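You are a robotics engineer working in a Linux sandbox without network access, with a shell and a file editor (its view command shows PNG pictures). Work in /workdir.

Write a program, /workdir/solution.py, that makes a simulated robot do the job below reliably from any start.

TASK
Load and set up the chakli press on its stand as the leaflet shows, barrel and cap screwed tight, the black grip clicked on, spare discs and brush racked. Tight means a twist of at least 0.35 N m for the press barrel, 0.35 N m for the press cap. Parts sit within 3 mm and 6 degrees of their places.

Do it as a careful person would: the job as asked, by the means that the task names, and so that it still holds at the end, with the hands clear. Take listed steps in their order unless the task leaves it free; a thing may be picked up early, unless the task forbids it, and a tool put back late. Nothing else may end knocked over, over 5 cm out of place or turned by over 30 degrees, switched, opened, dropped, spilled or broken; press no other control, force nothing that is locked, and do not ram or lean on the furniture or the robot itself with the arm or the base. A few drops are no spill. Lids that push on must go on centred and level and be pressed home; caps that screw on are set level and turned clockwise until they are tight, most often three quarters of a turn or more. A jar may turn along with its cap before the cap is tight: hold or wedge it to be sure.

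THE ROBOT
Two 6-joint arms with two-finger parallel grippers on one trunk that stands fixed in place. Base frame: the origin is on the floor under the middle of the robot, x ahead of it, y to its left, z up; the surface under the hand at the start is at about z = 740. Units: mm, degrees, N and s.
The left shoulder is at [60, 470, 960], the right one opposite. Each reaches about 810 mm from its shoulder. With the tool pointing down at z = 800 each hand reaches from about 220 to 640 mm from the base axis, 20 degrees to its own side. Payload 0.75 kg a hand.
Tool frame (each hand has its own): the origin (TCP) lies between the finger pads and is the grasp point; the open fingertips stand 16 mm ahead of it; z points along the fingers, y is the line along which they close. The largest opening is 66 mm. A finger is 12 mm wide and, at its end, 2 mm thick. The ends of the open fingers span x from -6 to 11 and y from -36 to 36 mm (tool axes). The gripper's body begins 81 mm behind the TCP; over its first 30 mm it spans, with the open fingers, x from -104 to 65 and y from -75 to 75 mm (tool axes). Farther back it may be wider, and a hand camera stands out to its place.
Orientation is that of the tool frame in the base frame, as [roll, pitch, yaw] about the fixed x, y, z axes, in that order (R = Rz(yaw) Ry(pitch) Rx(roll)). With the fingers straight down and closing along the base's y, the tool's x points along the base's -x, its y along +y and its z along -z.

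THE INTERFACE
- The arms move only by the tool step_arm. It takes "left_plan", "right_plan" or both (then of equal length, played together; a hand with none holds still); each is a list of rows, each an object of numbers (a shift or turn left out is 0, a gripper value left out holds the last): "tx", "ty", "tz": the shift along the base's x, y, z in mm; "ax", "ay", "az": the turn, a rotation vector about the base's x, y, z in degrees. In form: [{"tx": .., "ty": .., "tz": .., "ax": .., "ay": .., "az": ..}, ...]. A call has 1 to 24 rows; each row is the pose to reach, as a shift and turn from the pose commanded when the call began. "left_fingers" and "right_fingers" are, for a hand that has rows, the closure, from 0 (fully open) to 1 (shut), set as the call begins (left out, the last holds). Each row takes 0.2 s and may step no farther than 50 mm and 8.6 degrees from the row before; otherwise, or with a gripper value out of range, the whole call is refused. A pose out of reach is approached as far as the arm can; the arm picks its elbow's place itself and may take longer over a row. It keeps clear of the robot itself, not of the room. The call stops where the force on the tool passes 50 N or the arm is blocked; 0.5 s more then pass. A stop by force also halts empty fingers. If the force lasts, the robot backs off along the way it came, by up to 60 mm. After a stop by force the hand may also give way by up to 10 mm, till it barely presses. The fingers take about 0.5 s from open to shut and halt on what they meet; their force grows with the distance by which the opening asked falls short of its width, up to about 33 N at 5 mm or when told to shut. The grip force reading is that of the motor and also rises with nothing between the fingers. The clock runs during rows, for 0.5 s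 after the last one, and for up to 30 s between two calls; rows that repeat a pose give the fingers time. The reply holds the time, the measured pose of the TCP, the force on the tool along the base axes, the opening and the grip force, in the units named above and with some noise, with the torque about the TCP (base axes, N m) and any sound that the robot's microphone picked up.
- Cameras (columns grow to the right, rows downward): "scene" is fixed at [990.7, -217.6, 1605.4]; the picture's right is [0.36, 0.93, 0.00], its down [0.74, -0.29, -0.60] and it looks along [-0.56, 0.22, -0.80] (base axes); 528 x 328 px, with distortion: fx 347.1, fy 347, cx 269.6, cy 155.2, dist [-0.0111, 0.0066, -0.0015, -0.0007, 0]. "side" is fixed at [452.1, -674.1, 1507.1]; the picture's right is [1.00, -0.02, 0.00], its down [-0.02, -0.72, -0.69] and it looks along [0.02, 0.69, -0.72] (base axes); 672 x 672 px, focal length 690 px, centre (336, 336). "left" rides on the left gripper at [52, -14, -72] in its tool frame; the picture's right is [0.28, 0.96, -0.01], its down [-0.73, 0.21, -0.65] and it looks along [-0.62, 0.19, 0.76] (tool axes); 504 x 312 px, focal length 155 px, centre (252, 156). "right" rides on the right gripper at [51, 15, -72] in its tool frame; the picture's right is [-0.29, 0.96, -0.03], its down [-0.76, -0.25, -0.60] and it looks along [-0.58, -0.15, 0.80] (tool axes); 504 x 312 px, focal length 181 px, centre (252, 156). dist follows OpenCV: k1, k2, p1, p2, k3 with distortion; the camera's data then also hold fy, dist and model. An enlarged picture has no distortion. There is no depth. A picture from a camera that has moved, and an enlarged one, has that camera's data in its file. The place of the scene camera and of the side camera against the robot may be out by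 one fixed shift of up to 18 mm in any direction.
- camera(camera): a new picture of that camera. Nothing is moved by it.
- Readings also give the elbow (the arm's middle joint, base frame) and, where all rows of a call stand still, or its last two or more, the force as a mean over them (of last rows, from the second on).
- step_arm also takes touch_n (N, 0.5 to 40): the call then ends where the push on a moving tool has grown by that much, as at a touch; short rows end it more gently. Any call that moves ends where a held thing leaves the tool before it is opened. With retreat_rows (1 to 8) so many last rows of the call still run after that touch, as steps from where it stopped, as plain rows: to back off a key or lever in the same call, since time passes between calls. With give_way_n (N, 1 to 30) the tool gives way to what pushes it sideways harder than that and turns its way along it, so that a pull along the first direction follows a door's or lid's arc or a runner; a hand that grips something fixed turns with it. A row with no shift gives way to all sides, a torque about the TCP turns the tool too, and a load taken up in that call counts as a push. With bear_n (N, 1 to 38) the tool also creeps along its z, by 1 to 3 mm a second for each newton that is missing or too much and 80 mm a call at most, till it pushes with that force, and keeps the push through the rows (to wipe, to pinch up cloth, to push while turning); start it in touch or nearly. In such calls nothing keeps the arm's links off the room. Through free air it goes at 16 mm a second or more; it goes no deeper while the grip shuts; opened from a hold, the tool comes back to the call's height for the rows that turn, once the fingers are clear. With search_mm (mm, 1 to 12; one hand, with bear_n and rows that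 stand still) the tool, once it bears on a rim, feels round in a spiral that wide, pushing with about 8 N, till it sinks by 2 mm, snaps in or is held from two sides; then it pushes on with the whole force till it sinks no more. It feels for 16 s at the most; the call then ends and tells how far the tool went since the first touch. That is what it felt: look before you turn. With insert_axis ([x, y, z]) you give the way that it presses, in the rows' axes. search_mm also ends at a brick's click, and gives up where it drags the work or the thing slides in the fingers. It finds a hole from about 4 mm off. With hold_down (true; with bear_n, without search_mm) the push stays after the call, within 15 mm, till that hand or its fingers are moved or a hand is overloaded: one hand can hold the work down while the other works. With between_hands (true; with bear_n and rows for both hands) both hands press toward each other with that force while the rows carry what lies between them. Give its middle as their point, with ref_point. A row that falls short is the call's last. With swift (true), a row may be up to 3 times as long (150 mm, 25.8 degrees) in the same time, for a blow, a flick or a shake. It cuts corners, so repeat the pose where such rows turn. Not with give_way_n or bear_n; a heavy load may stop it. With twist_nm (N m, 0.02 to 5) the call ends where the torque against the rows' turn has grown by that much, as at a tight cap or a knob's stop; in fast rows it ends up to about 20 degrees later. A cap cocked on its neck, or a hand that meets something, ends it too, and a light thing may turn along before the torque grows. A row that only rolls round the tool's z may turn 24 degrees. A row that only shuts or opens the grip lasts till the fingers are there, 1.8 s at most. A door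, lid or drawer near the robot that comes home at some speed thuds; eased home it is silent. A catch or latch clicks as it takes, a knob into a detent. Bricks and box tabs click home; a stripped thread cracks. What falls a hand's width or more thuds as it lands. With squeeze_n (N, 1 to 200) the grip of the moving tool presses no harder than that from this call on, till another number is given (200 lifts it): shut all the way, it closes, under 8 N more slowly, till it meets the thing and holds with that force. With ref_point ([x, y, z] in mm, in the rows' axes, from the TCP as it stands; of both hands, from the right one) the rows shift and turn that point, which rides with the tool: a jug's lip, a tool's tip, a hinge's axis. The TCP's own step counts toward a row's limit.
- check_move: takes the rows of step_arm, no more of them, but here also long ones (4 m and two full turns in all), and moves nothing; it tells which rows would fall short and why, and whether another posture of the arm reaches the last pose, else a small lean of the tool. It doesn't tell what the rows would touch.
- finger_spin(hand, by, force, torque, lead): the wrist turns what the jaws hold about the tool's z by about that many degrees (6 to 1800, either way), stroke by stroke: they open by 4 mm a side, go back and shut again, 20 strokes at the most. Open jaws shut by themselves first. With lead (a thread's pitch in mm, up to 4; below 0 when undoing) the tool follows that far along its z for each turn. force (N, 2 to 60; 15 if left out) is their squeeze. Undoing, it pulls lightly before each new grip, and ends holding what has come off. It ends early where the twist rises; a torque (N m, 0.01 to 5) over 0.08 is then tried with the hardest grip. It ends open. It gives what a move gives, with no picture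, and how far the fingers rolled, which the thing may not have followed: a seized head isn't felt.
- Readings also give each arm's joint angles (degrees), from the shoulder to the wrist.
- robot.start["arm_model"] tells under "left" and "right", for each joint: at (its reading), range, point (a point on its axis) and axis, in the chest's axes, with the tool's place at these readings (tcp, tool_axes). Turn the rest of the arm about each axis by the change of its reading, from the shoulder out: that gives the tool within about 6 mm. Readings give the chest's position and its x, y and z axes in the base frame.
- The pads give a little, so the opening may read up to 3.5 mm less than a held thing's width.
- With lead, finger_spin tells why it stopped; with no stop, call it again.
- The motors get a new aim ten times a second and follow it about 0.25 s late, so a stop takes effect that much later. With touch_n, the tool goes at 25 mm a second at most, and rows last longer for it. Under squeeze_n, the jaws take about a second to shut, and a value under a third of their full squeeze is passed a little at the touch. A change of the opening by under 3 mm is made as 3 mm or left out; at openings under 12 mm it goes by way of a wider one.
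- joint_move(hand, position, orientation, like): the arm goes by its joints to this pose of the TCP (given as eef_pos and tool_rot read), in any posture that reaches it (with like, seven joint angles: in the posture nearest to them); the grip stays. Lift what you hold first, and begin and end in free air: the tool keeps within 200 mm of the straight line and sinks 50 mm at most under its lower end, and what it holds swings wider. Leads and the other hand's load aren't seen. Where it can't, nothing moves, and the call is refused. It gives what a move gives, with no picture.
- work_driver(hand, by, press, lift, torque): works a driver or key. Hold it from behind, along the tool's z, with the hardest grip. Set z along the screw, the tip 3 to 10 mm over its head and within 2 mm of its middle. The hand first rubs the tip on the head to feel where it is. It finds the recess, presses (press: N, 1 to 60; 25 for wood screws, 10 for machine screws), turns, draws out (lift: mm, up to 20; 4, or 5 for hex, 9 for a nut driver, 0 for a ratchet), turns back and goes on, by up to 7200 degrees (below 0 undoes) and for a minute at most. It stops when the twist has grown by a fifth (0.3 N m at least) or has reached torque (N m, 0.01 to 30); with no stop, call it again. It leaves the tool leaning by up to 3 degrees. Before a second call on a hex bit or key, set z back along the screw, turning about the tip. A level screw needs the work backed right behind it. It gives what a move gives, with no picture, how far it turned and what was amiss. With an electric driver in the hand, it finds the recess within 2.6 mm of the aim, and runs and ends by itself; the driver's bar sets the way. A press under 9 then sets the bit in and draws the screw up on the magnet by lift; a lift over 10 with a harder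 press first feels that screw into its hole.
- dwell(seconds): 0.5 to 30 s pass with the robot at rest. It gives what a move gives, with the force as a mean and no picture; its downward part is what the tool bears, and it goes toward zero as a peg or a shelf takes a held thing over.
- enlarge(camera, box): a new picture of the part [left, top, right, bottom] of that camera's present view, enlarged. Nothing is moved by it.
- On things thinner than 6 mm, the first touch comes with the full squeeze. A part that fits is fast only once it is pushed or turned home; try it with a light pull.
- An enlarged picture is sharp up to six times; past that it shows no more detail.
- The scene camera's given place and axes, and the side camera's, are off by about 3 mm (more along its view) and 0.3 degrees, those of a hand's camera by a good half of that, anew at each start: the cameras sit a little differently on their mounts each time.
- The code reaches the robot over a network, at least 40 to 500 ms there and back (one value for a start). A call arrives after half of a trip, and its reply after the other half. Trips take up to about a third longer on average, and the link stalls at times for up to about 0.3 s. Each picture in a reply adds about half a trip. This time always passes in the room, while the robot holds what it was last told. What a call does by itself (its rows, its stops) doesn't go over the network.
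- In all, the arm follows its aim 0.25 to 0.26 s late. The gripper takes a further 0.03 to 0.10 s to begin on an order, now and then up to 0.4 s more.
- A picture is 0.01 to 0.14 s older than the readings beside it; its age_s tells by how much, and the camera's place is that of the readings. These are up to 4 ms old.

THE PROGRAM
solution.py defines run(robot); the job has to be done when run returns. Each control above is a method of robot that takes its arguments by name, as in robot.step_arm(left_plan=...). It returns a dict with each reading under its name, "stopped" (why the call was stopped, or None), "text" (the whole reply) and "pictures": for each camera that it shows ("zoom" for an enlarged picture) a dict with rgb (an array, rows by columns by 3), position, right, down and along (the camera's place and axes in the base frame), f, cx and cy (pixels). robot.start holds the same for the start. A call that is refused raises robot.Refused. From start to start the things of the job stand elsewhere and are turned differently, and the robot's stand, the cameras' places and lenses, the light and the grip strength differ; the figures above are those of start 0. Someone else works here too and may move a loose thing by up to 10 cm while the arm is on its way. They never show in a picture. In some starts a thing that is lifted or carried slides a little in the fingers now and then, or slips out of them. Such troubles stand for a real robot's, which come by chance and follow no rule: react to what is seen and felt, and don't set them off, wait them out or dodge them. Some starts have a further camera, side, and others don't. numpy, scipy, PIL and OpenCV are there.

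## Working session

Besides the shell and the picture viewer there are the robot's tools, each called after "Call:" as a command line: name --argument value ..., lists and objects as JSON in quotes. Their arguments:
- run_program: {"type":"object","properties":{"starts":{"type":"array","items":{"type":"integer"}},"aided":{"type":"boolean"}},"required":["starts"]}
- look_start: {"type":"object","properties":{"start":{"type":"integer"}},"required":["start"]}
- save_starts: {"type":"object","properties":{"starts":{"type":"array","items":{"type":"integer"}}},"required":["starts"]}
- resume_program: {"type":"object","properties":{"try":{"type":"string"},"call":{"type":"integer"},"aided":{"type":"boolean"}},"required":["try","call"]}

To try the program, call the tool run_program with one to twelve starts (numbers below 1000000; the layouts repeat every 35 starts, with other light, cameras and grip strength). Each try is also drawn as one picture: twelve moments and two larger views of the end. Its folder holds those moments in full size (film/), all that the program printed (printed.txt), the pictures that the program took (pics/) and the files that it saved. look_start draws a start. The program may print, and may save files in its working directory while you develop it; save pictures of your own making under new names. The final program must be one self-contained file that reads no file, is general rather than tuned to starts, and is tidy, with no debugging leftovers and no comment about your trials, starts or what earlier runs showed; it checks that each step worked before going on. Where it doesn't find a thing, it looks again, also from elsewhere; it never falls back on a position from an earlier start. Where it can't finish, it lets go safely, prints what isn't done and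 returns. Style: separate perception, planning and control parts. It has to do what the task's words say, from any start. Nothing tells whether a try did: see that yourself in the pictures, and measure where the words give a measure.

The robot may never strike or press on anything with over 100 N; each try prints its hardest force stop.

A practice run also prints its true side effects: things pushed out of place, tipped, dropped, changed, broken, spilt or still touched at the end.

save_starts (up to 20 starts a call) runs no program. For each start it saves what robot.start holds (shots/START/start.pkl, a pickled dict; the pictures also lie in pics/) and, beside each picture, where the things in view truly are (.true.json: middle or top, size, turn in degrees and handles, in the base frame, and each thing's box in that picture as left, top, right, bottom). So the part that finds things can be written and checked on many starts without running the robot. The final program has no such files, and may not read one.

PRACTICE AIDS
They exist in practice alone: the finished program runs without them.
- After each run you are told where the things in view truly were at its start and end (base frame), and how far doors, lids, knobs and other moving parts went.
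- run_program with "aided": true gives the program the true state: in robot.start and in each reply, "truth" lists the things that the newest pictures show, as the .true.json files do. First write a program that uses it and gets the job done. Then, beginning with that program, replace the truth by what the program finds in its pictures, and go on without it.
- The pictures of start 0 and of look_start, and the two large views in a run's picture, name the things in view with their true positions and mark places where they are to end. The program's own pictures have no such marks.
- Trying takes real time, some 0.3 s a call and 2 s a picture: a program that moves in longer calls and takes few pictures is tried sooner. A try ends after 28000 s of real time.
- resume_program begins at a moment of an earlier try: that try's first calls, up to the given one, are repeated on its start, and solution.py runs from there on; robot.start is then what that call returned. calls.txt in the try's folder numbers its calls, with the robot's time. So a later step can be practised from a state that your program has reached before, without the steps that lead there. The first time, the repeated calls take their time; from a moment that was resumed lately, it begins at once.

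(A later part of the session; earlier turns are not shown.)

```bash
cd /workdir && cat src/h_control.py src/j_skills.py
```

```text
# ============================================================================ control

ROW_TIME = 0.2
ROW_KEYS = ("tx", "ty", "tz", "ax", "ay", "az")
STIFFNESS = np.array([0.6, 1.5, 1.5, 0.5, 1.0, 2.0])    # N m for each degree that a joint trails its command


class Mishap(Exception):
    """Something went otherwise than planned; the step can be tried again."""


class Stuck(Exception):
    """The job cannot go on."""


class Lag:
    """Learns how far each joint stays behind its command: by its load and by the way that it last turned."""

    def __init__(self):
        # per joint: constant, times load, times direction, times direction and load
        self.terms = np.array([[0, 0, 0.12, 0], [0, -0.13, 0.28, 0.056], [0, -0.10, 0, 0.07],
                               [0, -0.8, 0, 0], [0, -0.55, 0.11, 0], [0, 0, 0.08, 0]], float)
        self.spread = np.array([np.diag([0.08, s, 0.08, s]) ** 2 for s in (0, 0.02, 0.02, 0.3, 0.2, 0.3)])

    @staticmethod
    def features(load, direction):
        return np.stack([np.ones_like(load), load, direction, direction * np.abs(load)], axis=-1)

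    def predict(self, load, direction):
        return (self.features(load, direction) * self.terms).sum(axis=-1)

    def learn(self, load, direction, lag, joints):
        for j in joints:
            f = self.features(load, direction)[j]
            self.spread[j] += np.diag([0.004, 0, 0.004, 0]) ** 2
            gain = self.spread[j] @ f / (f @ self.spread[j] @ f + 0.22 ** 2)
            self.terms[j] += gain * (lag[j] - f @ self.terms[j])
            self.spread[j] -= np.outer(gain, f @ self.spread[j])


class Arm:
    """One arm with its gripper and camera. Postures and poses are the true ones, as far as calibration knows."""

    def __init__(self, robot, name):
        self.robot, self.name = robot, name
        self.chain = Chain(robot.start["arm_model"][name], robot.start[f"{name}_eef_pos"])
        self.side = np.sign(self.chain.shoulder[1])
        self.offsets = np.zeros(6)
        self.read(robot.start)
        self.lens = View(robot.start["pictures"][name])
        self.mount = inverse(self.pose) @ self.lens.pose
        self.command = self.measured
        self.command_known = False
        self.direction = np.zeros(6)
        self.lag = Lag()
        self.load = self.hold = None    # the part in the hand, and how it was taken
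        self.grasp = None               # the tool's pose in that part's frame

    def read(self, reply):
        def value(key):
            return np.array(reply[f"{self.name}_{key}"], float)
        q = value("joint angles")[JOINTS] * self.chain.signs
        roll, pitch, yaw = value("tool_rot")
        pose = shift(value("eef_pos")) @ turn(Z * yaw) @ turn(Y * pitch) @ turn(X * roll)
        miss = np.r_[difference(pose, self.chain.pose(q)), np.zeros(6)]
        weights = np.repeat([0.4, 1, 1], [3, 3, 6])
        slopes = np.r_[self.chain.jacobian(q), np.eye(6)] * weights[:, None]
        self.measured = q + np.linalg.lstsq(slopes, miss * weights, rcond=None)[0]
        self.gap, self.force, self.torque = float(value("finger_gap")), value("ft_force"), value("ft_torque")

    @property
    def q(self):
        return self.measured + self.offsets

    @property
    def pose(self):
        return self.chain.pose(self.q)

    def call(self, control, **arguments):
        reply = getattr(self.robot, control)(**arguments)
        self.read(reply)
        return reply

    def send(self, commands, **options):
        """Run one row for each commanded posture."""
        for batch in np.array_split(commands, -(-len(commands) // 24)):
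            start = self.chain.pose(self.command)
            rows = [dict(zip(ROW_KEYS, difference(pose, start).round(3).tolist())) for pose in self.chain.pose(batch)]
            reply = self.call("step_arm", **{f"{self.name}_plan": rows}, **options)
            self.command = batch[-1]
            if reply["stopped"]:
                self.forget_command()
                if "twist_nm" not in options:
                    raise Mishap(f"the {self.name} arm was stopped: {reply['stopped']}")
                break
        return reply

    def forget_command(self):
        """After the robot has set the command by itself, take it to be where the arm rests."""
        self.direction = np.zeros(6)
        self.command = self.commands_for(self.q, self.direction)
        self.command_known = False

    def commands_for(self, postures, directions):
        return postures - self.offsets + self.lag.predict(self.chain.weight_torques(postures), directions)

    def follow(self, path, speed, rest=1, learn=True, push=None, **options):
        """Move through postures that lie close together, easing in and out. `push` is a force to exert."""
        before = self.q
        postures = timed(self.chain, np.vstack([before, path]), speed)
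        directions = []
        for step in np.diff(np.vstack([before, postures]), axis=0):
            self.direction = np.where(np.abs(step) > 0.04 / len(postures), np.sign(step), self.direction)
            directions.append(self.direction)
        commands = self.commands_for(postures, np.array(directions))
        if push is not None:
            commands, learn = commands + self.chain.torques(postures[-1], push) / STIFFNESS, False
        reply = self.send(short_steps(self.chain, [self.command, *commands, *[commands[-1]] * rest]), **options)
        note("lag", self.name, self.q, self.direction, self.command - self.measured, postures[-1], self.q - before, speed, self.command_known and learn)  # DEV
        if np.abs(self.q - postures[-1]).max() > 3.5:
            self.command_known = False
        if learn and self.command_known:
            moved = np.flatnonzero((self.q - before) * self.direction > 0.08)
            self.lag.learn(self.chain.weight_torques(self.q), self.direction, self.command - self.measured, moved)
        return reply

    def jump(self, q):
        """Go to a posture in free air by the joints, which also tells where the command stands."""
        self.direction = np.sign(q - self.q)
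        command = self.commands_for(q, self.direction)
        m = self.chain.pose(command)
        angles = np.degrees([np.arctan2(m[2, 1], m[2, 2]), -np.arcsin(m[2, 0]), np.arctan2(m[1, 0], m[0, 0])])
        like = np.insert(command * self.chain.signs, 2, 0)
        reply = self.call("joint_move", hand=self.name, position=m[:3, 3].tolist(), orientation=angles.tolist(),
                          like=like.tolist())
        self.command, self.command_known = command, not reply["stopped"]

    def line_to(self, pose, speed, **options):
        return self.follow(straight(self.chain, self.pose, pose), speed, **options)

    def relax(self):
        """Bring the command to where the arm is, so that it pushes on nothing."""
        self.direction = np.zeros(6)
        self.send(short_steps(self.chain, [self.command, self.commands_for(self.q, self.direction)]))

    def look(self, points=None, margin=0):
        """A picture by the hand's camera, enlarged to what lies within a margin (mm) of some points."""
        camera, size = self.pose @ self.mount, self.lens.size
        middle, half = size / 2, size / 2
        if points is not None:
            seen = carry(inverse(camera), np.reshape(points, (-1, 3)))
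            pixels = self.lens.project(np.r_[seen + (X + Y) * margin, seen - (X + Y) * margin]).clip(0, size)
            half = size / 2 * max((np.ptp(pixels, axis=0) / size).max(), 1 / 5)
            middle = np.clip((pixels.min(axis=0) + pixels.max(axis=0)) / 2, half, size - half)
        box = np.r_[middle - half, middle + half].round().astype(int).tolist()
        view = View(self.robot.enlarge(camera=self.name, box=box)["pictures"]["zoom"])
        view.joints, view.gap = self.measured, self.gap
        return self.seat(view)

    def seat(self, view):
        """Give one of this arm's pictures its camera's pose, as well as that is known now."""
        view.pose = self.chain.pose(view.joints + self.offsets) @ self.mount
        view.blockers = [(fingers_shape(round(view.gap)), inverse(self.mount), 1.0)]
        return view

    def set_gap(self, gap, rows=2, **options):
        closure = float(np.clip(1 - gap / WIDEST, 0, 1))
        return self.send(np.tile(self.command, (rows, 1)), **{f"{self.name}_fingers": closure}, **options)


def straight(chain, start, end):
    """Postures along the straight way between two poses."""
    six = difference(end, start)
    count = int(max(length(six[:3]) / 8, length(six[3:]) / 4)) + 1
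    return chain.solve(chain.within_reach([nudged(start, six * (i + 1) / count) for i in range(count)], 18))


def row_lengths(chain, postures, longest, widest):
    """The steps between postures, counted in rows of the given length (mm) and turn (degrees)."""
    poses = chain.pose(postures)
    steps = np.array([difference(b, a) for a, b in zip(poses, poses[1:])])
    return np.maximum(np.linalg.norm(steps[:, :3], axis=1) / longest, np.linalg.norm(steps[:, 3:], axis=1) / widest)


def timed(chain, path, speed):
    """One posture for each row along a path, at this speed (mm/s) between a slow start and a slow end."""
    lengths = row_lengths(chain, path, speed * ROW_TIME, min(7.0, speed / 8))
    marks = np.r_[0, np.cumsum(np.maximum(lengths, np.abs(np.diff(path, axis=0)).max(axis=1) / 10) + 1e-9)]
    rows = np.arange(int(marks[-1] + min(2.2, 2.5 * marks[-1])) + 1)
    pace = np.minimum(1, np.minimum((rows + 1) / 2, (rows[::-1] + 0.5) / 3.2))
    return np.array([np.interp(np.cumsum(pace) / pace.sum() * marks[-1], marks, joint) for joint in path.T]).T


def short_steps(chain, commands):
    """The commands after the first, with more put in where a row would step too far."""
    commands = np.array(commands)
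    counts = row_lengths(chain, commands, 48, 8.3).astype(int) + 1
    return np.vstack([np.linspace(a, b, n + 1)[1:] for a, b, n in zip(commands, commands[1:], counts)])


# ============================================================================ control: handling

HOVER = 16.0    # how high over its first rim a part is held to be looked at
PECKS = np.r_[np.zeros((2, 3)), polygon(0.8, 0, 4)[[0, 2, 1, 3]]]


def holding(arm):
    """Whether the fingers stand as far apart as the part that they took is wide."""
    width = arm.hold.width * arm.load.scale
    return max(0.55, width - (12 if arm.load.kind.soft else 4.5)) < arm.gap < width + 3


class Hands(Scout):
    """The skills: take, carry, put in, let go, screw, click on."""

    def take(self, part, move):
        """Close the fingers on a part. Tells whether it did, or found the part elsewhere and needs a new plan."""
        arm, scene = move.arm, self.scene
        gap = opening(move.hold, part.scale)
        planned = part.pose
        if abs(arm.gap - gap) > 3:
            arm.set_gap(gap, squeeze_n=200)
        self.travel(arm, backed_off(arm, part.pose @ move.grasp, 80))
        views = []
        for distance in (35, None):
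            views.append(arm.look(np.vstack(part.solids()), 12))
            if not self.see(part, views):
                self.refind_stand() if part is scene.stand else self.refind(part)
                return False
            if (np.array(part.offset(part.pose, planned)) > 8).any():
                return False
            if distance:
                arm.line_to(backed_off(arm, part.pose @ move.grasp, distance), 80)
        tool = part.pose @ move.grasp
        self.close_in(arm, tool, move.hold.depth + 9, abs(gap - move.hold.width * part.scale) / 2)
        slide = inverse(tool) @ arm.pose
        arm.set_gap(move.hold.inside * (move.hold.width * part.scale + 3), rows=4, squeeze_n=4 if part.kind.soft else 200)
        say("  closed", part.name, "gap", arm.gap, "of", move.hold.width * part.scale, difference(slide, np.eye(4)))  # DEV
        arm.load, arm.hold = part, move.hold
        arm.grasp = move.grasp @ motion(difference(slide, np.eye(4)) * [1, 0, 1, 0, 1, 0])
        if not holding(arm):
            raise Mishap(f"the fingers did not close on the {part.name}")
        return True

    def see(self, part, views):
        if part is self.scene.stand:
            return self.see_stand(views[-1], 8)
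        found = self.scene.refine(part, views[-1:], 8)
        if found.good and len(views) > 1 and part.offset(found.pose, part.pose)[0] < 3:
            found = self.scene.refine(part, views)
        if found.good:
            part.pose = part.settled(found.pose)
        return found.good

    def close_in(self, arm, tool, above, play):
        """Bring the open fingers down round a part."""
        for _ in range(3):
            self.settle(arm, shift(Z * above) @ tool, min(2.5, 0.5 * play))
            arm.line_to(tool, 20)
            if length((arm.pose - tool)[:3, 3]) > 1.5:
                arm.line_to(tool, 10)
            if length((arm.pose - tool)[:3, 3]) < 3:
                return
        raise Mishap("the fingers did not get round the part")

    @staticmethod
    def settle(arm, tool, tolerance, tries=4):
        """Come down to a pose in free air, again if the joints stick too far beside it."""
        for attempt in range(tries):
            if attempt:
                arm.line_to(shift(Z * 5) @ tool, 30, rest=0)
            arm.line_to(tool, 15 if attempt else 40)
            say("   settle", difference(arm.pose, tool))  # DEV
            if length((arm.pose - tool)[:2, 3]) < tolerance:
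                break

    def check_load(self, arm):
        """See how the part sits in the fingers. Returns by how many mm it has slid."""
        part, tool = arm.load, arm.pose
        if not holding(arm):
            raise Mishap(f"the {part.name} has slipped out")
        before = part.pose = tool @ inverse(arm.grasp)
        squash = min(1, (arm.gap + 1) / (arm.hold.width * part.scale)) if part.kind.soft else 1
        found = match_held(part, arm.look(np.vstack(part.solids()), 10), tool, squash)
        say("  held", part.name, found.score, int(found.shown), arm.gap, carry(found.pose - part.pose, part.middle) @ arm.pose[:3, :3], difference(found.pose, part.pose)[3:] @ arm.pose[:3, :3])  # DEV
        if not found.good:
            raise Mishap(f"the {part.name} is not in the fingers as it was taken")
        part.pose, arm.grasp = found.pose, inverse(found.pose) @ tool
        return np.linalg.norm(carry(part.pose - before, part.shape.corners), axis=1).max()

    def bring(self, arm, goal, height):
        """Carry the held part over a pose. Returns the turn, of those that leave it the same, that it has there."""
        for _ in range(3):
            alike = self.planner.best_alike(arm, goal)
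            if alike is None:
                raise Mishap(f"the {arm.load.name} cannot be set down as it is held")
            self.travel(arm, arm.chain.within_reach(shift(Z * (height + HOVER)) @ goal @ alike @ arm.grasp, 20), 120)
            if self.check_load(arm) < 5:
                break
        return alike

    def pass_rim(self, arm, tool, depth=6):
        """Lower the held part past a rim that it meets with the tool at this pose. Tells whether it went in."""
        for attempt, aside in enumerate(PECKS):
            aim = shift(aside) @ tool
            self.settle(arm, shift(Z * 4) @ aim, 1.2, 2)
            for deep in (depth / 2, depth):
                arm.line_to(shift(-Z * deep) @ aim, 12, learn=False)
                say("   rim", attempt, difference(arm.pose, tool)[:3] @ self.scene.stand.pose[:3, :3], difference(arm.pose, tool)[3:])  # DEV
                if (arm.pose - tool)[2, 3] < -depth / 2:
                    return True
        return False

    def set_down(self, arm, tool, slack):
        """Lower the held part till it rests. Tells whether that is within `slack` mm of this pose of the tool."""
        arm.line_to(shift(-Z * 1.5) @ tool, 30, push=-Z * 0.7)
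        say("   down", difference(arm.pose, tool)[:3] @ self.scene.stand.pose[:3, :3], difference(arm.pose, tool)[3:])  # DEV
        return (arm.pose - tool)[2, 3] < slack

    def let_go(self, arm):
        """Open the fingers and draw the hand back to where it sees the part."""
        part, tool = arm.load, arm.pose
        part.pose = tool @ inverse(arm.grasp)
        arm.relax()
        arm.set_gap(opening(arm.hold, part.scale), rows=3)
        arm.load = None
        arm.line_to(arm.chain.within_reach(shift(Z * 25) @ tool, 20), 40)
        self.travel(arm, backed_off(arm, tool, 85), 100)

    def recover(self, arm):
        """After a mishap: put down what the hand still holds, and find out where that part is now."""
        part = arm.load
        if part is None:
            return
        self.let_go(arm)
        last_seen = part.centre
        self.travel(arm, arm.chain.within_reach(shift(Z * 60) @ arm.pose))
        arm.jump(arm.q)
        self.refind(part, last_seen)

    def drag_stand(self, move):
        stand = self.scene.stand
        goal = shift(move) @ stand.pose
        for _ in range(3):
            relief = Relief(self.scene, stand)
            plan = self.planner.best_move(stand, *(self.planner.hold_costs(stand, pose, relief)
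                                                   for pose in (stand.pose, goal)))
            say("drag", move, plan.cost)  # DEV
            if np.isfinite(plan.cost) and self.take(stand, plan):
                break
        else:
            raise Mishap("the stand could not be taken")
        arm = plan.arm
        tool = aim = shift((goal - stand.pose)[:3, 3]) @ arm.pose
        for _ in range(5):
            arm.line_to(aim, 50, learn=False)
            say("  dragged", difference(arm.pose, tool), arm.gap)  # DEV
            short = (tool - arm.pose)[:3, 3] * [1, 1, 0]
            if length(short) < 5:
                break
            aim = shift(short * min(0.8, 20 / length(short))) @ aim
        before = stand.pose
        self.let_go(arm)
        after, stand.pose = stand.pose, before
        self.scene.move_stand(shift([*after[:2, 3], before[2, 3]]) @ turn(Z * heading(after[:, 0])))
        self.refind_stand()
        say("  stand now", difference(stand.pose, goal))  # DEV
```

Call:
run_program --starts '[33,12]' --aided true

```text
start 33: the program ran to its end; ended at 1106 s after 679 calls; force stops 1, the hardest at 52 N; side effects: press dough broken; picture: runs/013_start33/film.png
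truly, at the start (base frame, mm): press stand middle [377.0, 43.0, 761.0], turned -4.0 degrees; steel press disc middle [384.0, -268.0, 773.0], turned 95.0 degrees; steel press disc middle [414.0, -265.0, 773.0], turned 95.0 degrees; steel press disc middle [444.0, -262.0, 773.0], turned 95.0 degrees; steel press disc middle [474.0, -260.0, 773.0], turned 95.0 degrees; steel press disc middle [504.0, -257.0, 773.0], turned 95.0 degrees; steel press disc middle [534.0, -254.0, 773.0], turned 95.0 degrees; six sided press ring middle [544.0, 175.0, 760.0], turned 4.0 degrees; brass star disc middle [333.0, -175.0, 760.0], turned -81.0 degrees; dough roll middle [278.0, 199.0, 767.0], turned -64.0 degrees; press plunger middle [540.0, 261.0, 795.0], turned 124.0 degrees; steel wing grip middle [362.0, 322.0, 762.0], turned 72.0 degrees; blue disc brush middle [494.0, -176.0, 793.0], turned -129.0 degrees; press barrel middle [588.0, 404.0, 773.0], turned 78.0 degrees; press cap middle [451.0, 236.0, 765.0], turned 81.0 degrees; black palm grip middle [415.0, -193.0, 764.0], turned -125.0 degrees
truly, at the end (base frame, mm): press stand middle [349.0, -4.0, 761.0], turned -5.0 degrees; steel press disc middle [384.0, -268.0, 773.0], turned 95.0 degrees; steel press disc middle [414.0, -265.0, 773.0], turned 95.0 degrees; steel press disc middle [444.0, -262.0, 773.0], turned 95.0 degrees; steel press disc middle [474.0, -260.0, 773.0], turned 95.0 degrees; steel press disc middle [504.0, -257.0, 773.0], turned 95.0 degrees; steel press disc middle [534.0, -254.0, 773.0], turned 95.0 degrees; six sided press ring middle [346.0, -34.0, 766.0], turned -66.0 degrees; brass star disc middle [346.0, -34.0, 764.0], turned -77.0 degrees; dough roll middle [346.0, -35.0, 790.0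], turned 50.0 degrees; press plunger middle [346.0, -34.0, 860.0], turned 54.0 degrees; steel wing grip middle [346.0, -35.0, 839.0], turned -13.0 degrees; blue disc brush middle [494.0, -176.0, 793.0], turned -129.0 degrees; press barrel middle [346.0, -34.0, 810.0], turned 25.0 degrees; press cap middle [346.0, -34.0, 856.0], turned -35.0 degrees; black palm grip middle [346.0, -34.0, 905.0], turned -82.0 degrees
CRASH ^^^^^^^
  File "solution.py", line 1728, in refind
    self.find_missing(near)
    ~~~~~~~~~~~~~~~~~^^^^^^
  File "solution.py", line 1723, in find_missing
    raise Stuck("not found: " + ", ".join(part.name for part in self.scene.parts if part.pose is None))
<run_path>.Stuck: not found: black grip

start 12: the program ran to its end; ended at 1342 s after 703 calls; force stops 1, the hardest at 51 N; side effects: press dough broken; picture: runs/013_start12/film.png
truly, at the start (base frame, mm): press stand middle [391.0, -2.0, 764.0], turned -15.0 degrees; steel press disc middle [375.0, -305.0, 775.0], turned 98.0 degrees; steel press disc middle [404.0, -301.0, 775.0], turned 98.0 degrees; steel press disc middle [432.0, -298.0, 775.0], turned 98.0 degrees; steel press disc middle [461.0, -294.0, 775.0], turned 98.0 degrees; steel press disc middle [490.0, -290.0, 775.0], turned 98.0 degrees; steel press disc middle [518.0, -286.0, 775.0], turned 98.0 degrees; six sided press ring middle [515.0, 289.0, 763.0], turned -69.0 degrees; brass star disc middle [331.0, -221.0, 764.0], turned -70.0 degrees; dough roll middle [576.0, 410.0, 770.0], turned -17.0 degrees; press plunger middle [393.0, 421.0, 797.0], turned 74.0 degrees; steel wing grip middle [327.0, 306.0, 765.0], turned 85.0 degrees; blue disc brush middle [473.0, -211.0, 795.0],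 turned 55.0 degrees; press barrel middle [482.0, 381.0, 780.0], turned -129.0 degrees; press cap middle [454.0, 230.0, 768.0], turned -150.0 degrees; black palm grip middle [408.0, -184.0, 767.0], turned 133.0 degrees
truly, at the end (base frame, mm): press stand middle [347.0, -14.0, 764.0], turned -21.0 degrees; steel press disc middle [375.0, -305.0, 775.0], turned 98.0 degrees; steel press disc middle [404.0, -301.0, 775.0], turned 98.0 degrees; steel press disc middle [432.0, -298.0, 775.0], turned 98.0 degrees; steel press disc middle [461.0, -294.0, 775.0], turned 98.0 degrees; steel press disc middle [490.0, -290.0, 775.0], turned 98.0 degrees; steel press disc middle [518.0, -286.0, 775.0], turned 98.0 degrees; six sided press ring middle [336.0, -41.0, 769.0], turned -83.0 degrees; brass star disc middle [336.0, -41.0, 767.0], turned -54.0 degrees; dough roll middle [338.0, -42.0, 791.0], turned -73.0 degrees; press plunger middle [336.0, -41.0, 857.0], turned -34.0 degrees; steel wing grip middle [336.0, -40.0, 839.0], turned -30.0 degrees; blue disc brush middle [473.0, -211.0, 795.0], turned 55.0 degrees; press barrel middle [336.0, -41.0, 811.0], turned -43.0 degrees; press cap middle [336.0, -41.0, 855.0], turned 59.0 degrees; black palm grip middle [337.0, -41.0, 900.0], turned 180.0 degrees
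CRASH ^^^^^^^
  File "solution.py", line 1728, in refind
    self.find_missing(near)
    ~~~~~~~~~~~~~~~~~^^^^^^
  File "solution.py", line 1723, in find_missing
    raise Stuck("not found: " + ", ".join(part.name for part in self.scene.parts if part.pose is None))
<run_path>.Stuck: not found: black grip
```

```bash
cd /workdir && cat src/b_models.py src/g_planning.py
```

```text
# ============================================================================ models of the things

# Sizes are those of a press of scale 1; the scale of the press at hand is measured.
STAND_HALF = np.array([100.0, 75.0])
STAND_HEIGHT = 26.0                     # the stand's own frame has its origin in the middle of its top
POCKET = np.array([0.0, -30.0, -7.0])   # middle of the six-sided pocket's floor
POCKET_APOTHEM = 29.6
SOCKET = np.array([80.0, -52.0, 0.0])
SOCKET_HEIGHT = 19.7
SLOTS = [np.array([28.0 * (i - 2.5), 46.0, 0.0]) for i in range(6)]
BOARD_HEIGHT = 12.0
TIP = 16.0                              # how far the fingertips stand ahead of the TCP
WIDEST = 66.0


def hexagon(apothem, z, centre=(0, 0)):
    return polygon(apothem / np.cos(np.pi / 6), z, 6, 30, centre)


def stand_shape():
    (x, y), middle = STAND_HALF, POCKET[:2]
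    floor, rim, above = (hexagon(POCKET_APOTHEM, z, middle) for z in (POCKET[2], 0, 5))
    shape = Shape(4).prism(rectangle(-x, x, -y, y, -23.3), 23.3, Hull(floor, above)).loop(rim, dark=True).loop(floor)
    for x, y, _ in SLOTS:
        shape.loop(rectangle(x - 1.75, x + 1.75, y - 22, y + 22, 0), dark=True)
    return shape.lathe([(9.5, 0), (9.5, SOCKET_HEIGHT)], 5.5, SOCKET[:2]).circle(6.8, SOCKET_HEIGHT, SOCKET[:2])


def disc_shape():
    return Shape(2).lathe([(22.5, 0), (22.5, 2.4)])


def star_shape():
    return disc_shape().loop(np.stack([polygon(7.9, 2.4, 6), polygon(3.3, 2.4, 6, 30)], axis=1).reshape(-1, 3))


def ring_shape():
    shape = Shape().prism(hexagon(29, 0), 17.8, drilling(24.1, -1, 18))
    shape.solids.append((Hull(polygon(28, 0), polygon(28, 5.6)), drilling(18.8, -1, 18)))
    return shape.circle(24.1, 17.8).circle(24.1, 5.6).circle(18.8, 5.6).circle(18.8, 0)


def barrel_shape():
    shape = Shape().circle(21.8, 0).circle(21.8, 88)
    for radius, z0, z1 in ((23.75, 0, 66), (28, 66, 70), (23.75, 70, 88)):
        shape.lathe([(radius, z0), (radius, z1)], 21.8)
    return shape


def dough_shape():
    return Shape().lathe([(15, 0), (18, 3), (18, 55.2), (15, 58.2)])


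def plunger_shape():
    shape = Shape().lathe([(19.5, 0), (19.5, 9.3)]).lathe([(4.8, 9.3), (4.8, 74)])
    return shape.lathe([(3.3, 74), (3.3, 84.4), (2, 88)])


def wing_shape():
    shape = Shape().lathe([(30, 0.7), (30, 5.3)], 24.8).circle(24.8, 0.7).circle(24.8, 5.3)
    for side in (1, -1):
        low, high = (rectangle(side * 28.8, side * 61.3, -8.3, 8.3, z) for z in (0.7, 5.3))
        for corners in (low, high):
            for a, b in zip(corners, corners[1:]):
                shape.line(a, b)
        shape.solids.append((Hull(low, high), None))
    return shape


def cap_shape():
    shape = Shape().lathe([(28, 0), (28, 15.5), (27, 19.8), (9.95, 20.8)], 6.2)
    return shape.lathe([(9.95, 20.8), (9.95, 28)], 6.2).circle(6.2, 28).circle(5.6, 16.7)


def grip_shape():
    return Shape().lathe([(12, 0), (18.2, 4.9), (21, 16.8), (19.15, 24.1)])


def brush_shape():
    return Shape().lathe([(4.9, 0), (4.9, 60.3)]).lathe([(5.7, 60.3), (7, 62.7), (7, 80), (4.8, 85)])


@functools.lru_cache(maxsize=32)
def fingers_shape(gap):
    """Both fingers in the tool's frame: the edges that stand out against the room, and what they hide."""
    shape = Shape(1.5)
    for side in (1, -1):
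        def at(*points):
            return (np.array(points, float) + [0, gap / 2, 0]) * [1, side, 1]
        front, outer, back, heel, knee, inside = at((9.05, -0.27, TIP), (9.05, 0.95, TIP), (-0.55, -0.27, TIP),
                                                    (-23.7, 5.9, -50), (19.4, 23, -35), (2, 10, -30))
        for a, b in ((outer, (outer + 2 * knee) / 3), (front, back), (back, heel)):
            shape.line(a, b, unit(inside - a))
        bulge = [(17.4 + 11.3 * c, y, -49.3 + 11.3 * s) for c, s, _ in polygon(1, 0, 12) for y in (5, 25)]
        carriage = [(x, y, z) for x in (-24, 23) for y in (5, 28) for z in (-53, -95)]
        wedge = [front, outer, back, heel, knee, *at((19.4, 4, -35), (-23.7, 24, -50))]
        shape.solids += [(Hull(wedge), None), (Hull(at(*bulge, (-10, 5, -58))), None), (Hull(at(*carriage)), None)]
    return shape


@dataclass
class Hold:
    """A way to take a part: a spot between the pads, the line along which they close, and the way that they point."""
    spot: np.ndarray
    across: np.ndarray
    toward: np.ndarray
    width: float
    depth: float    # how far the fingertips reach past the spot
    cost: float
    inside: bool    # whether the fingers spread inside a hollow

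    def tool(self, scale):
        """The tool's pose in the part's frame."""
        return frame(self.spot * scale, self.across, self.toward) @ shift([-4, 0, self.depth - TIP])


def holds(spot, width, depth, leans, acrosses=(Y,), toward=-Z, cost=0.0, inside=False):
    """Holds at one spot, leaning either way about the line along which the fingers close."""
    return [Hold(np.array(spot, float), across, carry(turn(across * lean), toward), width, depth,
                 cost + (lean / 50) ** 2, inside)
            for across in acrosses for lean in sorted({*leans, *(-a for a in leans)})]


def level(*headings):
    return [turn(Z * a)[:3, 0] for a in headings]


@dataclass(eq=False)
class Kind:
    name: str
    shape: Shape
    period: float       # the least turn about its axis that leaves it the same; 0 if it is round
    reversible: bool
    rests: list         # how it may lie: (tilt of its axis, height of what it lies on)
    holds: list
    soft: bool = False
    holder: tuple = (0, 0)      # radius and height of the room taken by what it is first found on


SLIGHT, WIDE, STEEP = (0, 8, 16, 24, 32, 40), range(0, 91, 10), range(50, 91, 10)
BY_FACES = [hold for cant in (0, 5, -5) for hold in
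            holds((13, 0, 1.2), 2.4, 8, [0], [Z], carry(turn(Y * cant), -X), cost=abs(cant) / 2)]
BY_RIM = holds((0, 0, 1.2), 45, 2.5, SLIGHT) + holds((0, 0, 1.2), 45, 0.5, WIDE, cost=2)
BY_WALL = [hold for out in level(45, 90, 135) for hold in holds(out * 27.4 + Z * 3, 5.2, 5, SLIGHT, [out, -out], cost=2)]

STAND = Kind("stand", stand_shape(), 360, False, [],
             holds([*POCKET[:2], 0], 56, 4.5, SLIGHT, level(*range(30, 360, 60)), inside=True))
DISC = Kind("spare disc", disc_shape(), 0, True, [(90, 0), (0, 0)],
            BY_FACES + holds((0, 0, 1.2), 45, 0.5, WIDE, cost=8), holder=(36, 9))
RING = Kind("ring", ring_shape(), 60, False, [(0, 0)], holds((0, 0, 14), 58, 4, SLIGHT, [X]))
STAR = Kind("star disc", star_shape(), 0, True, [(0, 9), (0, 0)], BY_RIM, holder=(14, 6))
BARREL = Kind("barrel", barrel_shape(), 0, False, [(86, 0), (0, 0)],
              holds((0, 0, 81), 47.5, 7, SLIGHT[:4]) + holds((0, 0, 34), 47.5, 10, STEEP))
DOUGH = Kind("dough", dough_shape(), 0, True, [(0, 0), (90, 0)], holds((0, 0, 48), 36, 6, WIDE), soft=True)
PLUNGER = Kind("plunger", plunger_shape(), 0, False, [(0, 0), (102, 0)],
               holds((0, 0, 62), 9.6, 9, SLIGHT) + holds((0, 0, 42), 9.6, 5, STEEP))
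WING = Kind("wing grip", wing_shape(), 180, True, [(0, 8), (0, 0)],
            holds((38, 0, 3), 16.6, 3, SLIGHT, [Y, -Y]) + BY_WALL, holder=(62, 3))
CAP = Kind("cap", cap_shape(), 0, False, [(0, 0)], holds((0, 0, 10), 56, 6, SLIGHT))
GRIP = Kind("black grip", grip_shape(), 0, False, [(0, 0)], holds((0, 0, 16), 42, 8, SLIGHT))
BRUSH = Kind("brush", brush_shape(), 0, False, [(0, 0), (88, 0)],
             holds((0, 0, 72), 14, 8, SLIGHT) + holds((0, 0, 42), 9.8, 3, STEEP), holder=(32, 21))


# ============================================================================ planning

TRUNK = rectangle(0, 195, -700, 700, 880)   # the top of the robot's trunk, with the room that the arms leave round it


def box_points(x0, x1, y0, y1, z0, z1, step=16):
    axes = [np.linspace(a, b, int((b - a) / step) + 2) for a, b in ((x0, x1), (y0, y1), (z0, z1))]
    points = np.stack(np.meshgrid(*axes), axis=-1).reshape(-1, 3)
    return points[((points == [x0, y0, z0]) | (points == [x1, y1, z1])).any(axis=1)]


@functools.lru_cache(maxsize=80)
def hand_points(gap, side):
    """Points all over a hand with its fingers and camera, in the tool's frame."""
    fingers = [(x, sign * (gap / 2 + y), TIP - back) for sign in (1, -1)
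               for back in (0, 5, 10, 16, 23, 31, 40, 50, 60, 70, 85)
               for x in np.linspace(max(-0.6 - 0.36 * back, -26), 30 if back > 50 else 9 + 0.21 * back, 2 + back // 20)
               for y in (0.09 * back, min(1 + 0.44 * back, 29))]
    return np.vstack([fingers, box_points(-39, 39, -79, 79, -108, -77), box_points(-108, -46, -26, 26, -150, -85),
                      box_points(34, 69, -11 * side - 20, -11 * side + 20, -95, -56),
                      box_points(-50, 50, -50, 50, -245, -108, 25)])


class Relief:
    """The height of all that stands on the table, on a grid, spread sideways by each of some margins."""

    CELL, CORNER, SIZE = 2.0, np.array([60.0, -800.0]), (440, 800)
    MARGINS = (2, 6, 16)

    def __init__(self, scene, *without):
        self.heights = np.full(self.SIZE, scene.table, np.float32)
        solids = [TRUNK, *scene.boards, *scene.holders]
        solids += [solid for part in scene.known(*without) for solid in part.solids()]
        for corners in sorted(solids, key=lambda corners: corners[:, 2].max()):
            outline = cv2.convexHull(np.stack(self.cells(corners)[::-1], axis=1))
            cv2.fillConvexPoly(self.heights, outline, float(corners[:, 2].max()))
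        self.spread = [cv2.dilate(self.heights, self.disk(margin)) for margin in self.MARGINS]
        if scene.boards:
            self.spread[1:] = np.maximum(self.spread[1:], self.leaflet(scene))

    def cells(self, points):
        cells = ((points[..., :2] - self.CORNER) / self.CELL + 0.5).astype(np.int32)
        return cells[..., 0].clip(0, self.SIZE[0] - 1), cells[..., 1].clip(0, self.SIZE[1] - 1)

    def disk(self, radius):
        return cv2.getStructuringElement(cv2.MORPH_ELLIPSE, (2 * round(radius / self.CELL) + 1,) * 2)

    def leaflet(self, scene):
        """A slope that covers the leaflet, which leans back behind the boards."""
        x, y = np.indices(self.SIZE, np.float32) * self.CELL + self.CORNER[:, None, None]
        foot = np.mean([board[:, 0].max() for board in scene.boards]) + 20
        between = np.abs(y - np.vstack(scene.boards)[:, 1].mean()) < 280
        return scene.table + np.clip(x - foot, 0, 260) * between

    def overlap(self, points, margin):
        """How far each set of points has to rise to be clear of the relief with that margin (an index)."""
        return (self.spread[margin][self.cells(points)] - points[..., 2]).max(axis=-1)

    def crowding(self, points):
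        """A cost for each set of points that comes near the relief; endless where it cuts in."""
        tight, near, wide = (self.overlap(points, margin) for margin in range(3))
        return np.where(tight > 0.5, np.inf, np.clip(near + 2, 0, 5) * 0.5 + np.clip(wide + 4, 0, 15) * 0.06)

    def flat_spots(self, spots, radius):
        """Those spots round which the surface is bare and level."""
        cells = self.cells(spots)
        high, low = (spread(self.heights, self.disk(radius))[cells] for spread in (cv2.dilate, cv2.erode))
        return spots[(high - low < 0.5) & (np.abs(high - spots[:, 2]) < 2.9)]


def opening(hold, scale):
    return min(WIDEST, hold.width * scale + (-16 if hold.inside else 12 if hold.width < 6 else 20))


@dataclass
class Move:
    """One pick and place. `grasp` is the tool's pose in the part's frame; a `stopover` is a place on the way."""
    cost: float
    arm: object = None
    hold: Hold = None
    grasp: np.ndarray = None
    stopover: np.ndarray = None


class Planner:
    """Chooses arms, holds, stopovers and ways through the air."""

    def __init__(self, scene, arms):
        self.scene, self.arms = scene, arms

    @staticmethod
    def tool_costs(arm, tools, gap, relief):
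        """What it costs an arm to bring its tool down to each of these poses."""
        chain = arm.chain
        above = chain.within_reach(shift(Z * 30) @ tools, 5)
        costs = (chain.strain(chain.solve(tools)) + chain.strain(chain.solve(above))) / 2
        costs += (np.degrees(np.arccos(np.clip(-tools[..., 2, 2], -1, 1))) / 45) ** 2
        costs += np.where(np.abs(tools[..., 2, 1]) > 0.3, np.inf, 0)
        able = np.isfinite(costs)
        if relief is not None and able.any():
            costs[able] += relief.crowding(carry_all(tools[able], hand_points(round(gap), arm.side)))
        return costs

    def hold_costs(self, part, pose, relief):
        """The costs of having a part at a pose, by arm, hold and symmetry of the part."""
        return np.array([[self.tool_costs(arm, pose @ part.symmetries @ hold.tool(part.scale),
                                          opening(hold, part.scale), relief) + hold.cost / 2
                          for hold in part.kind.holds] for arm in self.arms])

    def best_move(self, part, picks, places, stopover=None):
        costs = picks + places.min(axis=-1, keepdims=True)
        arm, hold, symmetry = np.unravel_index(costs.argmin(), costs.shape)
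        hold = part.kind.holds[hold]
        return Move(costs.min(), self.arms[arm], hold, part.symmetries[symmetry] @ hold.tool(part.scale), stopover)

    def move(self, part, goal):
        """The next move that brings a part to a pose: straight there or, where that is much better, to a stopover."""
        relief = Relief(self.scene, part)
        picks, places = (self.hold_costs(part, pose, relief) for pose in (part.pose, goal))
        best = self.best_move(part, picks, places)

        def by_way_of(stopover, obstacles):
            there = self.hold_costs(part, stopover, obstacles)
            move = self.best_move(part, picks, there, stopover)
            move.cost += self.best_move(part, there, places).cost + 3
            return move

        if best.cost > 6:
            handy = sorted(self.stopovers(part, relief), key=lambda stopover: by_way_of(stopover, None).cost)[:5]
            best = min([best] + [by_way_of(stopover, relief) for stopover in handy], key=lambda move: move.cost)
        return best

    def best_alike(self, arm, goal):
        """Of the turns that leave a held part the same, the one that suits the hand best at a goal."""
        tools = goal @ arm.load.symmetries @ arm.grasp
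        gap, relief = opening(arm.hold, arm.load.scale), Relief(self.scene, arm.load)
        costs = np.min([self.tool_costs(arm, shift(Z * up) @ tools, gap, relief) + up for up in (0, 4)], axis=0)
        costs += np.abs(arm.chain.solve(tools) - arm.q).max(axis=-1) / 300
        return arm.load.symmetries[costs.argmin()] if np.isfinite(costs.min()) else None

    def stopovers(self, part, relief):
        """Free places where a part can be stood: for a spare disc, the empty slots."""
        scene = self.scene
        if part.kind is DISC:
            seats = [scene.stand.pose @ disc_seat(slot, scene.scale) for slot in SLOTS]
            return [seat for seat in seats
                    if all(length(other.centre - carry(seat, part.middle)) > 10 for other in scene.known())]
        spots = scene.ground(grid(260, 560, -400, 400, 12)).reshape(-1, 3)
        radius = np.linalg.norm(part.shape.corners[:, :2], axis=1).max() + 10
        spots = relief.flat_spots(spots[carry(inverse(scene.edge), spots)[:, 0] > radius + 25], radius)
        chosen = []
        for spot in sorted(spots, key=lambda spot: abs(spot[1]) + 0.5 * spot[0]):
            if all(length(spot - other) > 55 for other in chosen):
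                chosen.append(spot)
        return [shift(spot) @ turn(Z * yaw) @ part.resting() for spot in chosen[:14]
                for yaw in np.arange(0, part.kind.period or 1, 60)]

    def stand_cost(self, pose):
        """How badly the stand stands for the work: one hand must come straight over the press, the other near it."""
        def distances(point):
            return [length((carry(pose, point * self.scene.scale) - arm.chain.shoulder)[:2]) for arm in self.arms]
        near, far = sorted(distances(POCKET))
        cost = (max(near - 525, 0) / 12) ** 2 + (max(far - 570, 0) / 35) ** 2
        for part, slot in zip(self.scene.parts, SLOTS):
            if part.pose is not None and not part.mounted:
                cost += (max(distances(slot)[int(part.centre[1] * self.arms[0].side < 0)] - 570, 0) / 80) ** 2
        return cost

    def stand_shift(self):
        """The best shift of the stand along the table, and the loose parts that are in its way."""
        scene = self.scene
        loose = [part for part in scene.known(scene.stand) if not part.mounted]
        x, y = STAND_HALF * scene.scale
        rim = carry(scene.stand.pose, box_points(-x, x, -y, y, 0, 0, 10))
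        relief = Relief(scene, *scene.known())
        room = cv2.distanceTransform((relief.heights < scene.table + 1).astype(np.uint8), cv2.DIST_L2, 5) * relief.CELL
        options = [(self.stand_cost(scene.stand.pose) - 2, np.zeros(3), [])]
        for move in grid(-260, 20, -140, 140, 10).reshape(-1, 3):
            way = rim + np.linspace(0, 1, 12)[:, None, None] * move
            gaps = room[relief.cells(way)].min(axis=1)
            if gaps.min() < min(gaps[0] - 1, 10) or carry(inverse(scene.edge), way[-1])[:, 0].min() < 12:
                continue
            swept = Hull(way[0] + Z * 200, way[-1] + Z * 200, way[0] - Z * 50, way[-1] - Z * 50)
            blockers = [part for part in loose if swept.distance(np.vstack(part.solids())).min() < 5]
            cost = self.stand_cost(shift(move) @ scene.stand.pose) + length(move) / 70 + 4 * len(blockers)
            options.append((cost + 12 / (gaps[-1] + 1), move, blockers))
        return min(options, key=lambda option: option[0])[1:]

    def route(self, arm, goal, clearance=14):
        """Postures that lead an arm to a pose: up as far as needed, across by the joints, and down."""
        chain = arm.chain
        ends = np.array([arm.q, chain.solve(goal)])
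        postures = np.linspace(*ends, int(np.abs(np.diff(ends, axis=0) / [1.5, 2, 2, 4, 3, 6]).max()) + 2)
        poses = chain.pose(postures)
        points = hand_points(round(arm.gap), arm.side)
        if arm.load:
            points = np.r_[points, carry(inverse(arm.grasp), arm.load.shape.thinned(150).creases[:, :3])]
        lifts = Relief(self.scene, arm.load).overlap(carry_all(poses, points), 2) + clearance
        if not arm.load:
            from_ends = np.linalg.norm(poses[:, None, :2, 3] - poses[[0, -1], :2, 3], axis=-1).min(axis=1)
            lifts = np.maximum(lifts, self.scene.table + np.minimum(60 + 2 * from_ends, 135) - poses[:, 2, 3])
        apart = np.abs(np.subtract.outer(*[np.arange(len(lifts))] * 2))
        poses[:, 2, 3] += np.maximum((lifts - 6 * np.maximum(apart - 2, 0)).max(axis=1), 0)
        lifted = chain.solve(chain.within_reach(poses, 22))
        lifted = np.clip(postures + wrap(lifted - postures), chain.low + 3, chain.high - 3)
        return np.vstack([straight(chain, arm.pose, poses[0]), lifted, straight(chain, poses[-1], goal)])


def disc_seat(slot, scale):
    return shift((slot + Z * 9) * scale) @ turn(Y * 90) @ shift(-Z * 1.2 * scale)


DOWN = turn(Y * 180)
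SIGHT = turn(-Y * 13)[:3, 2]    # in the tool's frame, the middle of the hand camera's free view


def viewpoint(arm, point, distance, yaw=0.0, lean=0.0):
    """A pose of the tool from which its camera sees a point; it leans outward as far as the arm's reach asks."""
    outward = turn(Z * heading(point - arm.chain.shoulder))
    poses = np.array([shift(point) @ outward @ turn(-Y * (lean + more)) @ turn(Z * yaw) @ DOWN
                      @ shift(-arm.mount[:3, 3] - SIGHT * distance) for more in range(-15, 70, 3)])
    costs = arm.chain.strain(arm.chain.solve(poses)) + np.abs(np.arange(-15, 70, 3)) / 6
    return poses[costs.argmin()] if np.isfinite(costs.min()) else None


def parking(arm):
    outward = turn(Z * 20 * arm.side)
    return shift(arm.chain.shoulder + carry(outward, [300, 0, 40])) @ outward @ DOWN


def backed_off(arm, tool, distance):
    """A pose of the tool drawn back from another, between straight up and straight back."""
    return arm.chain.within_reach(shift(unit(0.5 * Z - tool[:3, 2]) * distance) @ tool, 24)
```

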